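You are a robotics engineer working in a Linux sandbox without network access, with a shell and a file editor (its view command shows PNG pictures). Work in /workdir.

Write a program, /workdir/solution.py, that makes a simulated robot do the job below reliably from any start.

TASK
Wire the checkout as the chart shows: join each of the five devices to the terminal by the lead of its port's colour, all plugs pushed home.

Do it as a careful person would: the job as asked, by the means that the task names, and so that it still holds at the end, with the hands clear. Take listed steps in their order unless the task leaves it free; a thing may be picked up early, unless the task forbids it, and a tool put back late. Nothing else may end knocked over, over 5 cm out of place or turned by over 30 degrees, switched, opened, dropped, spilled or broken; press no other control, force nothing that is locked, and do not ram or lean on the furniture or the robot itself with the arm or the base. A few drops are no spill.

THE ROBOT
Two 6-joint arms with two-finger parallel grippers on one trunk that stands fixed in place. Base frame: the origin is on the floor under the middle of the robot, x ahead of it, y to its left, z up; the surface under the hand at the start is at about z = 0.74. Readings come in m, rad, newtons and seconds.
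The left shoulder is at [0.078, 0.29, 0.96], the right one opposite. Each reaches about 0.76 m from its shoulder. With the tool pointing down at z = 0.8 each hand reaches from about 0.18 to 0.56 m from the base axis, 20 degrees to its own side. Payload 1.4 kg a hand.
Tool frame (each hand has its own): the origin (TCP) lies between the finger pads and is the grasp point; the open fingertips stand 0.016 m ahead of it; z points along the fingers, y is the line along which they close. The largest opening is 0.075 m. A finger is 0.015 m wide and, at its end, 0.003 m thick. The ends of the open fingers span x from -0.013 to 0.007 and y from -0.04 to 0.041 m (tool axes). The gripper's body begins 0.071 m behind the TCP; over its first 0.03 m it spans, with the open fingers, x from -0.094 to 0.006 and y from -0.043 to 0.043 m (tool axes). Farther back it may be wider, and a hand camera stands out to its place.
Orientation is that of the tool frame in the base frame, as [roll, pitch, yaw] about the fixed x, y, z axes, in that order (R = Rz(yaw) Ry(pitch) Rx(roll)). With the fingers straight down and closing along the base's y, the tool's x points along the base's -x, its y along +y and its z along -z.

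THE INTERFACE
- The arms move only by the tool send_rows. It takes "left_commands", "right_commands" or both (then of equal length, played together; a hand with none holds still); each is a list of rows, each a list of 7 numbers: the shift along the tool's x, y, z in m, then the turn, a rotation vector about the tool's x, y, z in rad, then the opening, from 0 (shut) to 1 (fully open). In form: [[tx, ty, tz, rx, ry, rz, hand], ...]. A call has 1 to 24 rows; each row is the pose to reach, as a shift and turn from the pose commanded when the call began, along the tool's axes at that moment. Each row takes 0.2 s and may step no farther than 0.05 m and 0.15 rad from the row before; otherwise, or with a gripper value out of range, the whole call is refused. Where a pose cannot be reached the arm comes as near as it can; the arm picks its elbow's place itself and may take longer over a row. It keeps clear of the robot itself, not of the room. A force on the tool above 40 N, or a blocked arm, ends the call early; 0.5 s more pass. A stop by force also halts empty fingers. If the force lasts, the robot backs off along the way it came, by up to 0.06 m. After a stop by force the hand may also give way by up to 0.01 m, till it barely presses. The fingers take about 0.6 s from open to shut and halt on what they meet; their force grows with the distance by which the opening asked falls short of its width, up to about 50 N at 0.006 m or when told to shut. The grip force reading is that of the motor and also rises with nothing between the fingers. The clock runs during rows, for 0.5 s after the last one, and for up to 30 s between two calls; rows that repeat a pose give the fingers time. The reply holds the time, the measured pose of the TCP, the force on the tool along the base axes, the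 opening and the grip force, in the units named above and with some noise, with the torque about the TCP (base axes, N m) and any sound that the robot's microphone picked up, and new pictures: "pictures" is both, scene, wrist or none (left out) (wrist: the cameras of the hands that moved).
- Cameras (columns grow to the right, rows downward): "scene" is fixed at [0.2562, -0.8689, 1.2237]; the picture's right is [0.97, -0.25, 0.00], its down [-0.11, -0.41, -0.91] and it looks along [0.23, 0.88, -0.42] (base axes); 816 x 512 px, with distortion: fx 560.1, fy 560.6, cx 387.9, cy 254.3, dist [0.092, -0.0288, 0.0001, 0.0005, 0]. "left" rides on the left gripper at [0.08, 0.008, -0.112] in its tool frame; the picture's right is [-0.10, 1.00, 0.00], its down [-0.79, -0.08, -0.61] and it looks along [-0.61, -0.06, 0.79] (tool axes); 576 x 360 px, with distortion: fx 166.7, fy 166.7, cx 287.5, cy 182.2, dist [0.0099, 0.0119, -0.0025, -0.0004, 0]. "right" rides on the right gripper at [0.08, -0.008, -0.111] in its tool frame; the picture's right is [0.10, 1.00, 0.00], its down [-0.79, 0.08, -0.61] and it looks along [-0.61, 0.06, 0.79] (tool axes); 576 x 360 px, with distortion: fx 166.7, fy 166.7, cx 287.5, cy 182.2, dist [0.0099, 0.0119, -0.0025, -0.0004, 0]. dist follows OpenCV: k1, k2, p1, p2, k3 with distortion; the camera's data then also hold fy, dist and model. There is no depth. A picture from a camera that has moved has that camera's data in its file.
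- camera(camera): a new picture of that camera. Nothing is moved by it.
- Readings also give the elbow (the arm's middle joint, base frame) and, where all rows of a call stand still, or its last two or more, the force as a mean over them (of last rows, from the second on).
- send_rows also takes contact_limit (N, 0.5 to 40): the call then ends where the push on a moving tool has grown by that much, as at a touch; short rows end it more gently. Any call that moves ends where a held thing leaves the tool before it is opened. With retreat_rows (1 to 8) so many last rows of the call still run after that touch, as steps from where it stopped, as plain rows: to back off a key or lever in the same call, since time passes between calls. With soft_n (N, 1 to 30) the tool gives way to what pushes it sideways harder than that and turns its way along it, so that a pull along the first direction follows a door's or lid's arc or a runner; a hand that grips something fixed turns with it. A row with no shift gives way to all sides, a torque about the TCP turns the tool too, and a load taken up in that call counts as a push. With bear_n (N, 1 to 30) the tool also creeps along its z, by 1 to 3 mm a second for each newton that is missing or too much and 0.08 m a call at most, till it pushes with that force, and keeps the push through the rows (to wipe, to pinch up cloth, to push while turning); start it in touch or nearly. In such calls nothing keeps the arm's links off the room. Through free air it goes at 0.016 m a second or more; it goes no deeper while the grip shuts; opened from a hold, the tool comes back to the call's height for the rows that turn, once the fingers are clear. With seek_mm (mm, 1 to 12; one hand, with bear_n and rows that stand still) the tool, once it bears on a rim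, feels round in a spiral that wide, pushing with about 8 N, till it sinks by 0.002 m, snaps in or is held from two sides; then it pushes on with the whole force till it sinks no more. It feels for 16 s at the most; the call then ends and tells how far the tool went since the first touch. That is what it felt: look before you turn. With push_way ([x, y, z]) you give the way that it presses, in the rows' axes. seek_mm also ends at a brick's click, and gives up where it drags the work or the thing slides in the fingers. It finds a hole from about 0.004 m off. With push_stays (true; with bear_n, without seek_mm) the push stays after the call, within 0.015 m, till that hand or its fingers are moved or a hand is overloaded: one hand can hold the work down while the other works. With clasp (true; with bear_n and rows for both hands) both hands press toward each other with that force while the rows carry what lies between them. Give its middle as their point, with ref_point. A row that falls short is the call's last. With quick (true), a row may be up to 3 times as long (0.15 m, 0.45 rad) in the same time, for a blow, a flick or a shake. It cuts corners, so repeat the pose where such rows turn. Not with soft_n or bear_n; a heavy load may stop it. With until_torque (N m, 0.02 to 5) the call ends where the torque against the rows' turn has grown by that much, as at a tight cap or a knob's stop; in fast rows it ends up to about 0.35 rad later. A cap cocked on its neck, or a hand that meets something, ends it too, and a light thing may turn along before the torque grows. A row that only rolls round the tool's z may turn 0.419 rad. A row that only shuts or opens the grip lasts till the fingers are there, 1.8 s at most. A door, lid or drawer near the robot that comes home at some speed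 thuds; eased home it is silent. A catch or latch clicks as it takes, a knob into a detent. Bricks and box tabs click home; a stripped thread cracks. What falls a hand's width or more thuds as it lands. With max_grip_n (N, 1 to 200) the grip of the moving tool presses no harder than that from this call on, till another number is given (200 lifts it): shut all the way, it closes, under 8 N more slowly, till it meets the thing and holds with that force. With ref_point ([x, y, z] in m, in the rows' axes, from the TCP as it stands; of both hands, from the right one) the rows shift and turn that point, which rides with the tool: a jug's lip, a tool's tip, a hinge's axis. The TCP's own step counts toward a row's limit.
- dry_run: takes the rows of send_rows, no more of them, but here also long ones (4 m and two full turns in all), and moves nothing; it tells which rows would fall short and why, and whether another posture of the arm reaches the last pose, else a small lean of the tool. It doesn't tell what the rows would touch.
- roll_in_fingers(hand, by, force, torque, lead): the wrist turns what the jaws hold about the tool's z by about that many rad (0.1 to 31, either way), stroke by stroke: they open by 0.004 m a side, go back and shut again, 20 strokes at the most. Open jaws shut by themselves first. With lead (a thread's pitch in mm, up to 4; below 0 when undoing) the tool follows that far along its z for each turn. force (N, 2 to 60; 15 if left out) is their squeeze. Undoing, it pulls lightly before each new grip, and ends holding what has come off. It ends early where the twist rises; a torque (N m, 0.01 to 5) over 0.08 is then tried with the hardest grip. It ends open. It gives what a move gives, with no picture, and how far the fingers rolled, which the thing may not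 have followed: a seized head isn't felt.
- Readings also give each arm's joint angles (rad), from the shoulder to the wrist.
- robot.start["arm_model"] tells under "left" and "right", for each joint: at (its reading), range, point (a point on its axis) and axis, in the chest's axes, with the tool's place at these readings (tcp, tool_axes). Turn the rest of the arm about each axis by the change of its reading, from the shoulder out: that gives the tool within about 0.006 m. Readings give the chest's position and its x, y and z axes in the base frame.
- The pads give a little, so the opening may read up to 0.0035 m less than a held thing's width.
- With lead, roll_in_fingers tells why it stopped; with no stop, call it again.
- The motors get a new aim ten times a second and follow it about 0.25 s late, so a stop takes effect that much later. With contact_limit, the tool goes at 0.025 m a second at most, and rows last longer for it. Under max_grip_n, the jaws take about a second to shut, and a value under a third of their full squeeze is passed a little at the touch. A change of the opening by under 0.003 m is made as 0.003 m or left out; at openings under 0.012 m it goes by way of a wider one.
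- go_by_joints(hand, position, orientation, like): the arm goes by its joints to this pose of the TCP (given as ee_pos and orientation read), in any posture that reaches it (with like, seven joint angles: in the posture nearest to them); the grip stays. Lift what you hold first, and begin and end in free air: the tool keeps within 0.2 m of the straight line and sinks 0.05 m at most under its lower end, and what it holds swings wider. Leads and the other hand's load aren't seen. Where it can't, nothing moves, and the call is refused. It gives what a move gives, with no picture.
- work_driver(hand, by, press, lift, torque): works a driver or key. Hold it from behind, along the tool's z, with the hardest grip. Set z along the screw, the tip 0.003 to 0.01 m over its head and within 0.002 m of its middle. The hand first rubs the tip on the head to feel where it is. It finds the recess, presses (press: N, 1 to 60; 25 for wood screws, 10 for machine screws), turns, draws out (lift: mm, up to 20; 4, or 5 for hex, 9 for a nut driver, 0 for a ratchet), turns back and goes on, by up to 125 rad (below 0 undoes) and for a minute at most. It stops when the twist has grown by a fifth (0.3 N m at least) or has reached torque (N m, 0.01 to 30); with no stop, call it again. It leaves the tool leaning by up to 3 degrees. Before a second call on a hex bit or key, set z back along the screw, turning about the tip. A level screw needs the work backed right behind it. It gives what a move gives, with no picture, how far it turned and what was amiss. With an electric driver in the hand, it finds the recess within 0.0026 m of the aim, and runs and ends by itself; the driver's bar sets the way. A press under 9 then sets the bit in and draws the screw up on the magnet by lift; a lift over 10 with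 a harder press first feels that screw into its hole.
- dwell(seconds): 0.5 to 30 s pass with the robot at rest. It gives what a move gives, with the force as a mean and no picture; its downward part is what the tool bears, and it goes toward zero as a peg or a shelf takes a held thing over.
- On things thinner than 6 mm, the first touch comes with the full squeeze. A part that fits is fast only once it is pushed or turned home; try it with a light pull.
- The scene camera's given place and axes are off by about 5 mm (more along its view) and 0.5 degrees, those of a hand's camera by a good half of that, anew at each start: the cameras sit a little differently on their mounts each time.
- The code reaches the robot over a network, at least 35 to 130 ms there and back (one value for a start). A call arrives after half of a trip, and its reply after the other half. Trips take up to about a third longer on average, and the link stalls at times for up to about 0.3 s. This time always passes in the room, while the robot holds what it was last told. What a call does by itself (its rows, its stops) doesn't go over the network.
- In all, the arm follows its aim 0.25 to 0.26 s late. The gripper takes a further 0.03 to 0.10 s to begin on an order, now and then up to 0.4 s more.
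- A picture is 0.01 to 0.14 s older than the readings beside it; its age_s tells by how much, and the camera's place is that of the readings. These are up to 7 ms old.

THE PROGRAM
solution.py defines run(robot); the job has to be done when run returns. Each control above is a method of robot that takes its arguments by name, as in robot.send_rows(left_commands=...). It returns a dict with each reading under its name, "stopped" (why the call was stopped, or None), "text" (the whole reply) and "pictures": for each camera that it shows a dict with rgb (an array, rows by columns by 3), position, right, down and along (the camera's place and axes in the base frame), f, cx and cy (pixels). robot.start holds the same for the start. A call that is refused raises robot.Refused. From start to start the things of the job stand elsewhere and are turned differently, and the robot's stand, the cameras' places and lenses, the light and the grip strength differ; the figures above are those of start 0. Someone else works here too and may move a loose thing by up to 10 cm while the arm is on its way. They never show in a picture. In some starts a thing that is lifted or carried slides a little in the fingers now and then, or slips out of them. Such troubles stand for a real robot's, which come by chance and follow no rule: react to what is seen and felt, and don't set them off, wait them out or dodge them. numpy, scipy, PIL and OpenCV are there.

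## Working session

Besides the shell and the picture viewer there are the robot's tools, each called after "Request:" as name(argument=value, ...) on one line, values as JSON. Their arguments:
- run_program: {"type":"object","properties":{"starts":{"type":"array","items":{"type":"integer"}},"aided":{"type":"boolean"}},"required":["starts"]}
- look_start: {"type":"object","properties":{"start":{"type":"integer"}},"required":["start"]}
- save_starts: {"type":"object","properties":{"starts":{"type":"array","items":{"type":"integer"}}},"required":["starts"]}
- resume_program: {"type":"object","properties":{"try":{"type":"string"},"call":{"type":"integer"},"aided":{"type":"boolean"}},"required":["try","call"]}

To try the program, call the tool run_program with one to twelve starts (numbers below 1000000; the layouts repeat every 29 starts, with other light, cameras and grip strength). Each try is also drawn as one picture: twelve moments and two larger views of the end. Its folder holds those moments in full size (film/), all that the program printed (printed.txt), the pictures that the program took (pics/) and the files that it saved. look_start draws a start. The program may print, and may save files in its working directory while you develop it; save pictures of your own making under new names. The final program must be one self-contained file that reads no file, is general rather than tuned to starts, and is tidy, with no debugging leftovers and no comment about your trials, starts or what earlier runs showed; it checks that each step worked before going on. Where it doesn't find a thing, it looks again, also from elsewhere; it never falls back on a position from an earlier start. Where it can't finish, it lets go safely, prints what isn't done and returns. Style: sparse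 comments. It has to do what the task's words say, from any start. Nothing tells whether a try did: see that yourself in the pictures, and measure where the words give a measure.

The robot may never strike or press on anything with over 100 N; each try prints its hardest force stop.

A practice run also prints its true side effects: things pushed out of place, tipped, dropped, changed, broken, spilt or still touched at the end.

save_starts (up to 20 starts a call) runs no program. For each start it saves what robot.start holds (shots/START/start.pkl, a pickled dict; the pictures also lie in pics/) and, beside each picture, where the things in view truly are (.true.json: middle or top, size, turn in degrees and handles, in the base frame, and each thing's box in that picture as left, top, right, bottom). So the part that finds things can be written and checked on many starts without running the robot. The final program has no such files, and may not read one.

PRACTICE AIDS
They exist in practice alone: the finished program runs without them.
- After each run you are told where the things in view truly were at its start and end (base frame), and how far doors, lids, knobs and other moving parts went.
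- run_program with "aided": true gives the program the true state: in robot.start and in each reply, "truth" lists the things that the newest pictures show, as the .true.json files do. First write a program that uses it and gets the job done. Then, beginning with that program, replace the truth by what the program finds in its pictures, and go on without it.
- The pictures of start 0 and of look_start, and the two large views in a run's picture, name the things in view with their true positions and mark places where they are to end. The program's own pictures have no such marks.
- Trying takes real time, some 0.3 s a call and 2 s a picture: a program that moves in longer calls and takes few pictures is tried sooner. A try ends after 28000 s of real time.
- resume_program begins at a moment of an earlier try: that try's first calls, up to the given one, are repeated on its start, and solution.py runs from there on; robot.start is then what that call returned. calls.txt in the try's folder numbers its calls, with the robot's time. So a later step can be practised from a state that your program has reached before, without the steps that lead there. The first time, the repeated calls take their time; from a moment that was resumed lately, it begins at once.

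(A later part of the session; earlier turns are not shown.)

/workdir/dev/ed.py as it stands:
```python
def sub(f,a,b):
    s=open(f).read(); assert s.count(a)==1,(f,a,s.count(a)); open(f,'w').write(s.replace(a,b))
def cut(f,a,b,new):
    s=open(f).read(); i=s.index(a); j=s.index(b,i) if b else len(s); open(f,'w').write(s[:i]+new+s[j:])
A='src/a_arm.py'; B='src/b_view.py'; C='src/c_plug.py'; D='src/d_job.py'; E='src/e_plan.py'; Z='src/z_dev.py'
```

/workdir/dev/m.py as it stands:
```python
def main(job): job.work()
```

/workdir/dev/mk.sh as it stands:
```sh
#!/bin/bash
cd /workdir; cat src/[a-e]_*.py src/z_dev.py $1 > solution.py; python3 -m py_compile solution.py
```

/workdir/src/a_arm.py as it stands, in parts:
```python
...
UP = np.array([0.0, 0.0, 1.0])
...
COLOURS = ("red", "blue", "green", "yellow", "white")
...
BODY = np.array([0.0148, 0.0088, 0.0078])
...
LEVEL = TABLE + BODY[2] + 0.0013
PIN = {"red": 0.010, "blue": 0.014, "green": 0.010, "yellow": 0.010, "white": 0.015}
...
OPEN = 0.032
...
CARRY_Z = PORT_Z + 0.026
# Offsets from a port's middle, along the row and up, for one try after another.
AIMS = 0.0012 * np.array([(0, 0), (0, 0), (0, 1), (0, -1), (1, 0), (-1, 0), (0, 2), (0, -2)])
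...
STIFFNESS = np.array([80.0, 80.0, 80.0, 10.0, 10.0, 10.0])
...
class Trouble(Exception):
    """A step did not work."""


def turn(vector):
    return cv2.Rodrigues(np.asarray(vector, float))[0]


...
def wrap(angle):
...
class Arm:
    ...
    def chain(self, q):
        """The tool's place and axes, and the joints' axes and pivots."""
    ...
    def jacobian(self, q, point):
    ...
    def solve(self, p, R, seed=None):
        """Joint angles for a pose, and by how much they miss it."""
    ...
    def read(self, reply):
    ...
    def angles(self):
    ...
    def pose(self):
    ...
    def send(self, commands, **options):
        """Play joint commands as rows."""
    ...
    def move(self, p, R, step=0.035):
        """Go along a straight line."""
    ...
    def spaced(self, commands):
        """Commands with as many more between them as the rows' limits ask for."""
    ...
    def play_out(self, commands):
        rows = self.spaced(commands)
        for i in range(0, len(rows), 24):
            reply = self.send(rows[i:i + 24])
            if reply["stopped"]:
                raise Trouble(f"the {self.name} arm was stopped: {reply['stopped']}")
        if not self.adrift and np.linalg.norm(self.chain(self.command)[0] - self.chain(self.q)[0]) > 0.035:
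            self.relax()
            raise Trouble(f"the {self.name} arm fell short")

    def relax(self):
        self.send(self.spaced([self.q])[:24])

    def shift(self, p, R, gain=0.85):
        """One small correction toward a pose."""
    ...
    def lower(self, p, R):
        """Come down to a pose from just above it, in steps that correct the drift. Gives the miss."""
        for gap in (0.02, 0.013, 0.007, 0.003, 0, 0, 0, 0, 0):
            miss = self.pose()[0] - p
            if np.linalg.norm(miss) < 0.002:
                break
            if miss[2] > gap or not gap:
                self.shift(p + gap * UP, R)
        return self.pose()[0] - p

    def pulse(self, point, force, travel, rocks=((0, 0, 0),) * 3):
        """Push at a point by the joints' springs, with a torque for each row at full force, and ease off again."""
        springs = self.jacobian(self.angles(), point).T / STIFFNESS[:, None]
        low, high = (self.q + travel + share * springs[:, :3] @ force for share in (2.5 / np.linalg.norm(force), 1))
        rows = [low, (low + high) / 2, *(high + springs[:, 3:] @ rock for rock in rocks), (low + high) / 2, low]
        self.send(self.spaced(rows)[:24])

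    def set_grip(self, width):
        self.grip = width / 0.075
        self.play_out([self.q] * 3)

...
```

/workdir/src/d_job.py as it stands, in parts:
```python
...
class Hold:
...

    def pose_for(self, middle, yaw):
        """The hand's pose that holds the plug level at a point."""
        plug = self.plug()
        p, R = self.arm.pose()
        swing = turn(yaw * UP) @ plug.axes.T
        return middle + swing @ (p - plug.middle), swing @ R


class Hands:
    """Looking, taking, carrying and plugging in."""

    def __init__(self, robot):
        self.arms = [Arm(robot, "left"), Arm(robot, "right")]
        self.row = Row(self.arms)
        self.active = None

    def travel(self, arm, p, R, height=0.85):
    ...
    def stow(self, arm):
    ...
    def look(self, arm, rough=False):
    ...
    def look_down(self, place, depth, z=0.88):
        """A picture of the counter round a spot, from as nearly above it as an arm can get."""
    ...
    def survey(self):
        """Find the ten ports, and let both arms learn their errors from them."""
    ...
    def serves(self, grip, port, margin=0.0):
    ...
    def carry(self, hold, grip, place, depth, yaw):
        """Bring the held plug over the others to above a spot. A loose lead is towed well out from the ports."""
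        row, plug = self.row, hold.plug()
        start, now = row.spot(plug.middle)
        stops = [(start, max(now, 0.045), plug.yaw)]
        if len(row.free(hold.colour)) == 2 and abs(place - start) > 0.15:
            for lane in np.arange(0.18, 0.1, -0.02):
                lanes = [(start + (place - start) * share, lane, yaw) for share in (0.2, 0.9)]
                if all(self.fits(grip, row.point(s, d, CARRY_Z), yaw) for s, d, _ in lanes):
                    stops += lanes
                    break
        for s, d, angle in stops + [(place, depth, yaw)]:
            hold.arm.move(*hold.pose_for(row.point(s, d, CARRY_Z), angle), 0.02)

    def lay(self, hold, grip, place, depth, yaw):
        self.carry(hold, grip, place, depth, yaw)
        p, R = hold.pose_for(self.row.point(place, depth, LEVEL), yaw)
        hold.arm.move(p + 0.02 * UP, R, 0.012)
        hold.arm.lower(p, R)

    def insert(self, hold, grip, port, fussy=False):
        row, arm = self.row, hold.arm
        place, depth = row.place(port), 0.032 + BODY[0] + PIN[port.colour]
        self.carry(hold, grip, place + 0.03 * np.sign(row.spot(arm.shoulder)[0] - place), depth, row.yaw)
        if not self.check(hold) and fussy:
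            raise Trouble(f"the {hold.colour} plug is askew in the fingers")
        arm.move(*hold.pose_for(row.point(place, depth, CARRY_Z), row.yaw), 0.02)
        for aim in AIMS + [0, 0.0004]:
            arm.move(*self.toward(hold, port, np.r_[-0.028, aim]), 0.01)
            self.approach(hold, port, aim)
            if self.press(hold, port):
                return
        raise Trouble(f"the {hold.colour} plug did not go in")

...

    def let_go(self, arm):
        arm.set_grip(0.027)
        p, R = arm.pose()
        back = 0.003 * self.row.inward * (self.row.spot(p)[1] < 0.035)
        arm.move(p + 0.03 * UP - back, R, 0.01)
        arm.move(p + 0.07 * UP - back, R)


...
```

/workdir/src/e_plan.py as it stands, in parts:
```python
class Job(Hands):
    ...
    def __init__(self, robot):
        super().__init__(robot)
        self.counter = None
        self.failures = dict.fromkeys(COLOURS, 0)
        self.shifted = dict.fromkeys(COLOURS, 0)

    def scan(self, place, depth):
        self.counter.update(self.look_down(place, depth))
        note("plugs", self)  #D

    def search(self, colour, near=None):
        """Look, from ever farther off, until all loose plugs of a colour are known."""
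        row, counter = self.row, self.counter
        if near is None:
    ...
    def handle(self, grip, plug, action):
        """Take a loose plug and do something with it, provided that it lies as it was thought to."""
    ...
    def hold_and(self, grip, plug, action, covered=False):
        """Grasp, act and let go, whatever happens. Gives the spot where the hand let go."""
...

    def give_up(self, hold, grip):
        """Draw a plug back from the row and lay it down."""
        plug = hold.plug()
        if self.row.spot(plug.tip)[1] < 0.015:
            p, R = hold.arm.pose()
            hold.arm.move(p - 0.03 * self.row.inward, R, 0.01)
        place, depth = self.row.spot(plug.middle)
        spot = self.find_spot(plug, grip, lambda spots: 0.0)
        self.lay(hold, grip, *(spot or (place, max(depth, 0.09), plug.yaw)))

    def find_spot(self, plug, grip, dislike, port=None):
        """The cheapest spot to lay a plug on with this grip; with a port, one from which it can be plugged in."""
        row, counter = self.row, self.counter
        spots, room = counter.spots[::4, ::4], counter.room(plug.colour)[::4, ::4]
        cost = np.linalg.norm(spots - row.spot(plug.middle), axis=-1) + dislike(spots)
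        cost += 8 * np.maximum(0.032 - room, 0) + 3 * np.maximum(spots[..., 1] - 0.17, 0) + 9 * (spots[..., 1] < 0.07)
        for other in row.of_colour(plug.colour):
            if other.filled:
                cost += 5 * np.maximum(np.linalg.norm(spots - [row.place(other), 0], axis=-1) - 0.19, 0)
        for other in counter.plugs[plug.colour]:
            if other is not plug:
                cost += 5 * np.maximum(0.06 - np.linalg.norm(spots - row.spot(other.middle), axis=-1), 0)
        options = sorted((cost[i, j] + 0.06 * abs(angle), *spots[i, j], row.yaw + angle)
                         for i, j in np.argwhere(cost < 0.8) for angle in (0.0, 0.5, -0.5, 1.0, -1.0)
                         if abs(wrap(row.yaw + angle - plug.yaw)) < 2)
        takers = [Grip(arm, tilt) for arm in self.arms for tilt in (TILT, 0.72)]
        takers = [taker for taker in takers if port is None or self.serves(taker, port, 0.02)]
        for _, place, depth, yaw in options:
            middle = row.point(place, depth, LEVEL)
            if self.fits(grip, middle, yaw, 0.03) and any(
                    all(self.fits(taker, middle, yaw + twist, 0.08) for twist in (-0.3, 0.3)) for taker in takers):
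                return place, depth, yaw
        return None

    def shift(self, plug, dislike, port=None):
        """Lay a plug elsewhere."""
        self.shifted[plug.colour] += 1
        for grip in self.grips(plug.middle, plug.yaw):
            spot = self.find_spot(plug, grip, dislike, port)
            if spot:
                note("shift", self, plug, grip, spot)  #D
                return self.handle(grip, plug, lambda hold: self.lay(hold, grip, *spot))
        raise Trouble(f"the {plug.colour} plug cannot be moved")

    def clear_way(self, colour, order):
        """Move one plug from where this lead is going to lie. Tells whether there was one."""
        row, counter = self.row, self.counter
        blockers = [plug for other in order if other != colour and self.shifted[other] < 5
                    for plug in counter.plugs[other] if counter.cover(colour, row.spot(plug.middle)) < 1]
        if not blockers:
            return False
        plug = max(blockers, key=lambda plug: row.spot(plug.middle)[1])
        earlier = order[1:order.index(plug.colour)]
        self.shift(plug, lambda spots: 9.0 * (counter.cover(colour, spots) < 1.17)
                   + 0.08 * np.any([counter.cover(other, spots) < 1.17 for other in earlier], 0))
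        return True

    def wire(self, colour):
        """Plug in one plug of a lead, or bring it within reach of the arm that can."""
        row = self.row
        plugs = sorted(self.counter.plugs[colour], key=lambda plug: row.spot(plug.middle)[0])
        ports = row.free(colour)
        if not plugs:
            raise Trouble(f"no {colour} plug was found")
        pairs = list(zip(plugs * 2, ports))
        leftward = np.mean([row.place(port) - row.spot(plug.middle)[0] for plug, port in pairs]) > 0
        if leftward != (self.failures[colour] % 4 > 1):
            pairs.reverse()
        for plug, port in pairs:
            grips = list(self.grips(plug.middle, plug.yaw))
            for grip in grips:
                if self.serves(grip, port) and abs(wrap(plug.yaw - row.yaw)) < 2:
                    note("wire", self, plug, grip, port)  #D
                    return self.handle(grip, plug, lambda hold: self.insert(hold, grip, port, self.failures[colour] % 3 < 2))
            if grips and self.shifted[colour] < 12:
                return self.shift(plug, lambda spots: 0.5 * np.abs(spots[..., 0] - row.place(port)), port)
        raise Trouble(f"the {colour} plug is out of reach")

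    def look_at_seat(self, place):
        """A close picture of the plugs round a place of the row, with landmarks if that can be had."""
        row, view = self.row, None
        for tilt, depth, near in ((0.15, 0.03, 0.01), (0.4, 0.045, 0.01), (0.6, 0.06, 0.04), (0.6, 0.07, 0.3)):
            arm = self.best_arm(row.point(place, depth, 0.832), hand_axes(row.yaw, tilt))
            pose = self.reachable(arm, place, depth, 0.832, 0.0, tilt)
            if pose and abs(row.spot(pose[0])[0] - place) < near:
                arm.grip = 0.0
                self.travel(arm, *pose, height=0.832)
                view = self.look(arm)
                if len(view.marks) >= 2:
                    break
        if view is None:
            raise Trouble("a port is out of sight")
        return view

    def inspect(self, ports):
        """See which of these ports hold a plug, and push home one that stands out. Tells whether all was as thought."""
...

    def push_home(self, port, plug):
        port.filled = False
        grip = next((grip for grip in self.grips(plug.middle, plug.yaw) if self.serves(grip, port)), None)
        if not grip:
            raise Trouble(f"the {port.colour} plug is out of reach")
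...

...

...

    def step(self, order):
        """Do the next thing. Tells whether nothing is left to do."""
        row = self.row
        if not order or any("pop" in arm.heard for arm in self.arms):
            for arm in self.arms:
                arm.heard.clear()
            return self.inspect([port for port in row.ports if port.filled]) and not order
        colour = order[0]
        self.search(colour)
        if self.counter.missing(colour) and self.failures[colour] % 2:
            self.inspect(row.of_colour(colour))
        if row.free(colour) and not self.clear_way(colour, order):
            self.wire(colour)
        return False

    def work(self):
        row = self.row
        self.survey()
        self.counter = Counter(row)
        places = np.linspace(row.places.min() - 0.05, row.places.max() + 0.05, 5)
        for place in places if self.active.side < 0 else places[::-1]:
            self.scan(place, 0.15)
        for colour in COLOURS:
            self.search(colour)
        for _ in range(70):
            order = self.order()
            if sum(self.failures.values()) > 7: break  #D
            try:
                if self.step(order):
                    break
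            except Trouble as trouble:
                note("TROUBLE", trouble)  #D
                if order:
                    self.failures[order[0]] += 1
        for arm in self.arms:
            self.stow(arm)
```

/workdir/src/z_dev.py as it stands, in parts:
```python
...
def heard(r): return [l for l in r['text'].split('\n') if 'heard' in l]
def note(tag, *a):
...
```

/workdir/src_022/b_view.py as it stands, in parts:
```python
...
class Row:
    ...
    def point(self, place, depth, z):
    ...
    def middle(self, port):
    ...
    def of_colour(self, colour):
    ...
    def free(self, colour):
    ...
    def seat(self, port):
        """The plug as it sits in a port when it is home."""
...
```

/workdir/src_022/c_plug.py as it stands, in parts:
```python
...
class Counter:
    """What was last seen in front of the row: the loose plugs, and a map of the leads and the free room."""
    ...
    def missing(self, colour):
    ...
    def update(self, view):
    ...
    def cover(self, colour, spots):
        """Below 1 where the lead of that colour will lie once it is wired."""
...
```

```bash
cd /workdir; grep pitch runs/023_start0/printed.txt | cut -c1-220
```

```text
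white pitch 0 tilt -1: 6/0.0:5,0 12/0.0:10,0 22/0.0:15,1* | pull 4:15,z774 6:15,z774 8:15,z774 11:15,z774 14:-10,z766*
white pitch 3 tilt 3: 6/0.0:3,3 12/0.0:9,4 22/0.0:9,4 22/0.4:10,4 22/0.8:10,3 22/-0.4:10,3 22/-0.8:11,3 | pull 4:11,z773 6:11,z773 8:11,z773 11:-9,z768
white pitch 5 tilt 5: 6/0.0:5,6 12/0.0:6,6 22/0.0:8,6 22/0.4:8,6 22/0.8:9,6 22/-0.4:9,6 22/-0.8:9,6 | pull 4:9,z772 6:9,z772 8:9,z772 11:9,z772 14:-13,z767
white pitch -3 tilt -3: 6/0.0:5,-2 12/0.0:6,-2 22/0.0:15,0* | pull 4:15,z774 6:15,z774 8:15,z774 11:15,z774 14:-10,z767*
yellow pitch 0 tilt -1: 6/0.0:3,0 12/0.0:3,0 22/0.0:10,1* | pull 4:10,z774 6:10,z774 8:10,z774 11:8,z774 14:-18,z762*
yellow pitch 2 tilt 5: 6/0.0:1,5 12/0.0:1,5 22/0.0:6,6 22/0.4:6,5 22/0.8:6,5 22/-0.4:8,6 22/-0.8:9,5*B | pull 4:9,z772 6:9,z772 8:9,z772 11:9,z772 14:7,z772 18:-12,z763*
yellow pitch 3 tilt 6: 6/0.0:2,6 12/0.0:3,6 22/0.0:5,7 22/0.4:5,6 22/0.8:5,6 22/-0.4:6,6 22/-0.8:5,6B | pull 4:5,z771 6:5,z771 8:-14,z762
yellow pitch 4 tilt 6: 6/0.0:1,6 12/0.0:1,6 22/0.0:1,6 | pull
yellow pitch 6 tilt 8: 6/0.0:2,8 12/0.0:4,9 22/0.0:4,9 22/0.4:5,9 22/0.8:5,9 22/-0.4:5,9 22/-0.8:5,8B | pull 4:5,z770 6:4,z770 8:4,z770 11:-16,z760
yellow pitch -2 tilt 0: 6/0.0:1,0 12/0.0:5,1 22/0.0:10,2* | pull 4:10,z773 6:10,z773 8:10,z773 11:10,z773 14:7,z773 18:-18,z761*
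yellow pitch -4 tilt 1: 6/0.0:3,1 12/0.0:5,2 22/0.0:10,2* | pull 4:10,z773 6:10,z773 8:10,z773 11:9,z773 14:-17,z759*
yellow pitch 3 tilt 8: 6/0.0:3,8 12/0.0:4,8 22/0.0:5,8 22/0.4:5,8 22/0.8:5,8 22/-0.4:5,8 22/-0.8:5,8B | pull 4:4,z771 6:4,z771 8:4,z771 11:-16,z758
yellow pitch 4 tilt 8: 6/0.0:2,8 12/0.0:4,8 22/0.0:5,9 22/0.4:5,8 22/0.8:5,8 22/-0.4:5,8 22/-0.8:4,8B | pull 4:4,z771 6:4,z771 8:4,z771 11:-15,z761
```

```bash
cd /workdir; python3 - <<'E'
exec(open('dev/ed.py').read())
cut(A,"    def pulse(self","    def set_grip",'''    def pulse(self, point, force, travel=0.0):
        """Push at a point by the joints' springs. The force rises and falls again within one call."""
        lag = self.jacobian(self.angles(), point)[:3].T @ force / STIFFNESS
        low, high = (self.q + travel + share * lag for share in (2.5 / np.linalg.norm(force), 1))
        self.send(self.spaced([low, (low + high) / 2, high, high, high, (low + high) / 2, low])[:24])

''')
cut(A,"# Offsets from a port's middle","\nJOINTS",'''# One try after another: the tip's height over the port's middle, and how far the plug points down.
AIMS = ((0.0003, 0.02), (0.0003, 0.06), (0.0024, 0.02), (-0.0018, 0.06))
''')
sub(A,"        if not self.adrift and np.linalg.norm(self.chain(self.command)[0] - self.chain(self.q)[0]) > 0.035:","        if not self.adrift and self.strain() > 0.035:")
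sub(A,"    def relax(self):",'''    def strain(self):
        return np.linalg.norm(self.chain(self.command)[0] - self.chain(self.q)[0])

    def relax(self):''')
sub(A,"            if np.linalg.norm(miss) < 0.002:\n","            if np.linalg.norm(miss) < 0.002 or self.strain() > 0.022 and not self.adrift:\n")
cut(D,"    def pose_for(self","class Hands",'''    def pose_for(self, middle, axes):
        """The hand's pose that puts the plug there."""
        plug = self.plug()
        p, R = self.arm.pose()
        swing = axes @ plug.axes.T
        return middle + swing @ (p - plug.middle), swing @ R


''')
sub(D,"hold.pose_for(row.point(s, d, CARRY_Z), angle)","hold.pose_for(row.point(s, d, CARRY_Z), turn(angle * UP))")
sub(D,"hold.pose_for(self.row.point(place, depth, LEVEL), yaw)","hold.pose_for(self.row.point(place, depth, LEVEL), turn(yaw * UP))")
cut(D,"        arm.move(*hold.pose_for(row.point(place, depth, CARRY_Z), row.yaw), 0.02)","    def let_go(self",'''        arm.move(*hold.pose_for(row.point(place, depth, CARRY_Z), turn(row.yaw * UP)), 0.02)
        for attempt, (height, dip) in enumerate(AIMS):
            arm.move(*self.toward(hold, port, [-0.028, 0, height], dip), 0.01)
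            self.approach(hold, port, height, dip)
            depths = self.press(hold, port, dip)
            if port.filled:
                return
            # The camera is least sure along its line of sight; a tip that met the face tells that error.
            if attempt == 0 and np.ptp(depths) < 0.001:
                sight = hold.middle / (hold.middle @ hold.axes[:, 0])
                hold.middle = hold.middle - sight * (depths[0] - 0.0015)
        raise Trouble(f"the {hold.colour} plug did not go in")

    def offset(self, hold, port):
        """The plug's tip from the port's middle: inward, along the row and up."""
        return (hold.plug().tip - self.row.middle(port)) @ turn(self.row.yaw * UP)

    def toward(self, hold, port, offset, dip=0.0):
        level = turn(self.row.yaw * UP)
        axes = level @ turn([0, dip, 0])
        return hold.pose_for(self.row.middle(port) + level @ offset - axes[:, 0] * (BODY[0] + PIN[port.colour]), axes)

    def approach(self, hold, port, height, dip):
        """Step up to the port until the tip enters or stalls. Steady steps keep the joints' friction on one side."""
        arm, looked, stalls = hold.arm, False, 0
        for _ in range(24):
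            if not looked and self.offset(hold, port)[0] > -0.013:
                looked = self.look(arm)
            depth = self.offset(hold, port)[0]
            if depth > 0.004 or stalls == 3:
                break
            arm.shift(*self.toward(hold, port, [depth + (0.006 if depth < -0.009 else 0.003), 0, height], dip), 0.8)
            stalls = stalls + 1 if depth > -0.005 and self.offset(hold, port)[0] < depth + 0.0007 else 0
            note("step", self, hold, port)  #D

    def press(self, hold, port, dip=0.0):
        """Push ever harder, while that helps, until the plug snaps home. Gives the depth after each push."""
        arm, depths = hold.arm, []
        arm.heard.discard("snap")
        for force in (6, 12, 22, 24, 27, 30):
            if force > 22 and depths[-1] < depths[-2 - (force == 24)] + 0.0006:
                break
            q = arm.angles()
            travel = arm.solve(*self.toward(hold, port, self.offset(hold, port) + [0.002, 0, 0], dip), q)[0] - q
            arm.pulse(hold.plug().tip, force * self.row.inward, travel)
            depths.append(self.offset(hold, port)[0])
            note("lean", self, hold, port, force)  #D
            port.filled = "snap" in arm.heard
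            if port.filled:
                break
        arm.relax()
        note("end", self, hold, port)  #D
        return depths

    def pull(self, hold, port):
        """Draw a plug out of its port."""
        arm = hold.arm
        for force in (8, 13, 16, 19, 23):
            arm.pulse(hold.plug().tip, -force * self.row.inward)
            if self.offset(hold, port)[0] < 0:
                arm.heard.discard("pop")
                return arm.move(*self.toward(hold, port, [-0.028, 0, 0.005]), 0.01)
        arm.relax()
        raise Trouble(f"the {port.colour} plug did not come out")

''')
cut(E,"    def give_up(self","    def find_spot",'''    def give_up(self, hold, grip, dislike=lambda spots: 0.0):
        """Draw a plug back from the row and lay it down."""
        row, plug = self.row, hold.plug()
        if row.spot(plug.tip)[1] < 0.015:
            port = min(row.of_colour(hold.colour), key=lambda port: np.linalg.norm(self.offset(hold, port)))
            hold.arm.move(*self.toward(hold, port, self.offset(hold, port) * [0, 1, 1] - [0.028, 0, 0]), 0.01)
            if self.offset(hold, port)[0] > 0:
                self.pull(hold, port)
        place, depth = row.spot(plug.middle)
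        spot = self.find_spot(plug, grip, lambda spots: dislike(spots) + 3 * np.maximum(0.13 - spots[..., 1], 0))
        self.lay(hold, grip, *(spot or (place, max(depth, 0.12), plug.yaw)))

''')
cut(E,"    def push_home(self","    def step(self",'''    def handle_seated(self, port, plug, action):
        """Take a plug that is in its port and do something with it."""
        port.filled = False
        grip = next((grip for grip in self.grips(plug.middle, plug.yaw) if self.serves(grip, port)), None)
        if not grip:
            raise Trouble(f"the {port.colour} plug is out of reach")
        note("wire", self, plug, grip, port)  #D
        grip.arm.grip = OPEN / 0.075
        self.travel(grip.arm, *grip.pose(plug.middle, plug.yaw, 0.05), height=0.83)
        self.hold_and(grip, plug, lambda hold: action(hold, grip))

    def push_home(self, port, plug):
        """Push on a plug that stands out; if that does not help, plug it in anew."""
        def action(hold, grip):
            depths = self.press(hold, port)
            port.filled |= max(depths) > PIN[port.colour] - 0.0015
            if not port.filled:
                self.pull(hold, port)
                self.give_up(hold, grip)

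        self.handle_seated(port, plug, action)

    def tow_out(self, port):
        """Unplug a lead whose other plug cannot be got at, and tow it into the open."""
        def action(hold, grip):
            self.pull(hold, port)
            self.give_up(hold, grip, lambda spots: 3 * np.maximum(0.19 - spots[..., 1], 0))

        self.counter.plugs[port.colour].clear()
        self.handle_seated(port, self.row.seat(port), action)

''')
cut(E,"    def wire(self","    def look_at_seat",'''    def wire(self, colour):
        """Plug in one plug of a lead, or bring it within reach of the arm that can. The plug that leads goes first."""
        row, failures = self.row, self.failures[colour]
        plugs = sorted(self.counter.plugs[colour], key=lambda plug: row.spot(plug.middle)[0])
        ports = row.free(colour)
        pairs = list(zip(plugs * 2, ports))
        if (sum(row.place(port) - row.spot(plug.middle)[0] for plug, port in pairs) > 0) != (failures % 6 > 3):
            pairs.reverse()
        for plug, port in pairs:
            grips = list(self.grips(plug.middle, plug.yaw))
            if not grips:
                continue
            if plug is not pairs[0][0]:
                return self.shift(plug, lambda spots: 3 * np.maximum(row.spot(plug.middle)[1] + 0.08 - spots[..., 1], 0))
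            for grip in grips:
                if self.serves(grip, port) and abs(wrap(plug.yaw - row.yaw)) < 2:
                    note("wire", self, plug, grip, port)  #D
                    return self.handle(grip, plug, lambda hold: self.insert(hold, grip, port, failures % 3 < 2))
            return self.shift(plug, lambda spots: 0.5 * np.abs(spots[..., 0] - row.place(port)), port)
        raise Stuck(f"no {colour} plug was found within reach")

''')
sub(E,'''        raise Trouble(f"the {plug.colour} plug cannot be moved")''','''        raise Stuck(f"the {plug.colour} plug cannot be moved")''')
sub(A,'''    """A step did not work."""
''','''    """A step did not work."""


class Stuck(Trouble):
    """A plug cannot be got at where it lies."""
''')
cut(E,"    def step(self",None,'''    def step(self, order):
        """Do the next thing. Tells whether nothing is left to do."""
        row = self.row
        if not order or any("pop" in arm.heard for arm in self.arms):
            for arm in self.arms:
                arm.heard.clear()
            return self.inspect([port for port in row.ports if port.filled]) and not order
        colour = order[0]
        if self.doubt == colour:
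            self.doubt = None
            return self.inspect(row.of_colour(colour)) and False
        self.search(colour)
        if self.clear_way(colour, order):
            return False
        seated = [port for port in row.of_colour(colour) if port.filled]
        if seated and self.setbacks[colour] > 4:
            self.setbacks[colour] = 0
            self.tow_out(seated[0])
        else:
            self.wire(colour)
        return False

    def work(self):
        row = self.row
        self.survey()
        self.counter = Counter(row)
        places = np.linspace(row.places.min() - 0.05, row.places.max() + 0.05, 5)
        for place in places if self.active.side < 0 else places[::-1]:
            self.scan(place, 0.15)
        for _ in range(90):
            order = self.order()
            if sum(self.failures.values()) > 9: break  #D
            try:
                if self.step(order):
                    break
            except Trouble as trouble:
                note("TROUBLE", trouble)  #D
                for colour in order[:1]:
                    self.failures[colour] += 1
                    self.setbacks[colour] += 3 if isinstance(trouble, Stuck) else 1
                    self.doubt = colour if self.counter.missing(colour) and isinstance(trouble, Stuck) else None
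        for arm in self.arms:
            self.stow(arm)



''')
sub(E,"        self.shifted = dict.fromkeys(COLOURS, 0)\n","        self.setbacks = dict.fromkeys(COLOURS, 0)\n        self.shifted = dict.fromkeys(COLOURS, 0)\n        self.doubt = None\n")
sub(E,'''        self.shift(plug, lambda spots: 9.0 * (counter.cover(colour, spots) < 1.17)
                   + 0.08 * np.any([counter.cover(other, spots) < 1.17 for other in earlier], 0))
        return True''','''        try:
            self.shift(plug, lambda spots: 9.0 * (counter.cover(colour, spots) < 1.17)
                       + 0.08 * np.any([counter.cover(other, spots) < 1.17 for other in earlier], 0))
        except Stuck:
            self.shifted[plug.colour] += 1
        return True''')
sub(E,'''            self.scan(place, 0.15)
        for _ in range(90):''','''            self.scan(place, 0.15)
        for colour in COLOURS:
            self.search(colour)
        for _ in range(90):''')
sub(E,'''        self.counter.update(self.look_down(place, depth))
        note("plugs", self)  #D
''','''        try:
            self.counter.update(self.look_down(place, depth))
        except Trouble as trouble:
            print(f"A look at the counter failed: {trouble}")
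        note("plugs", self)  #D
''')
E
dev/mk.sh dev/m.py
```

```text
(no output)
```

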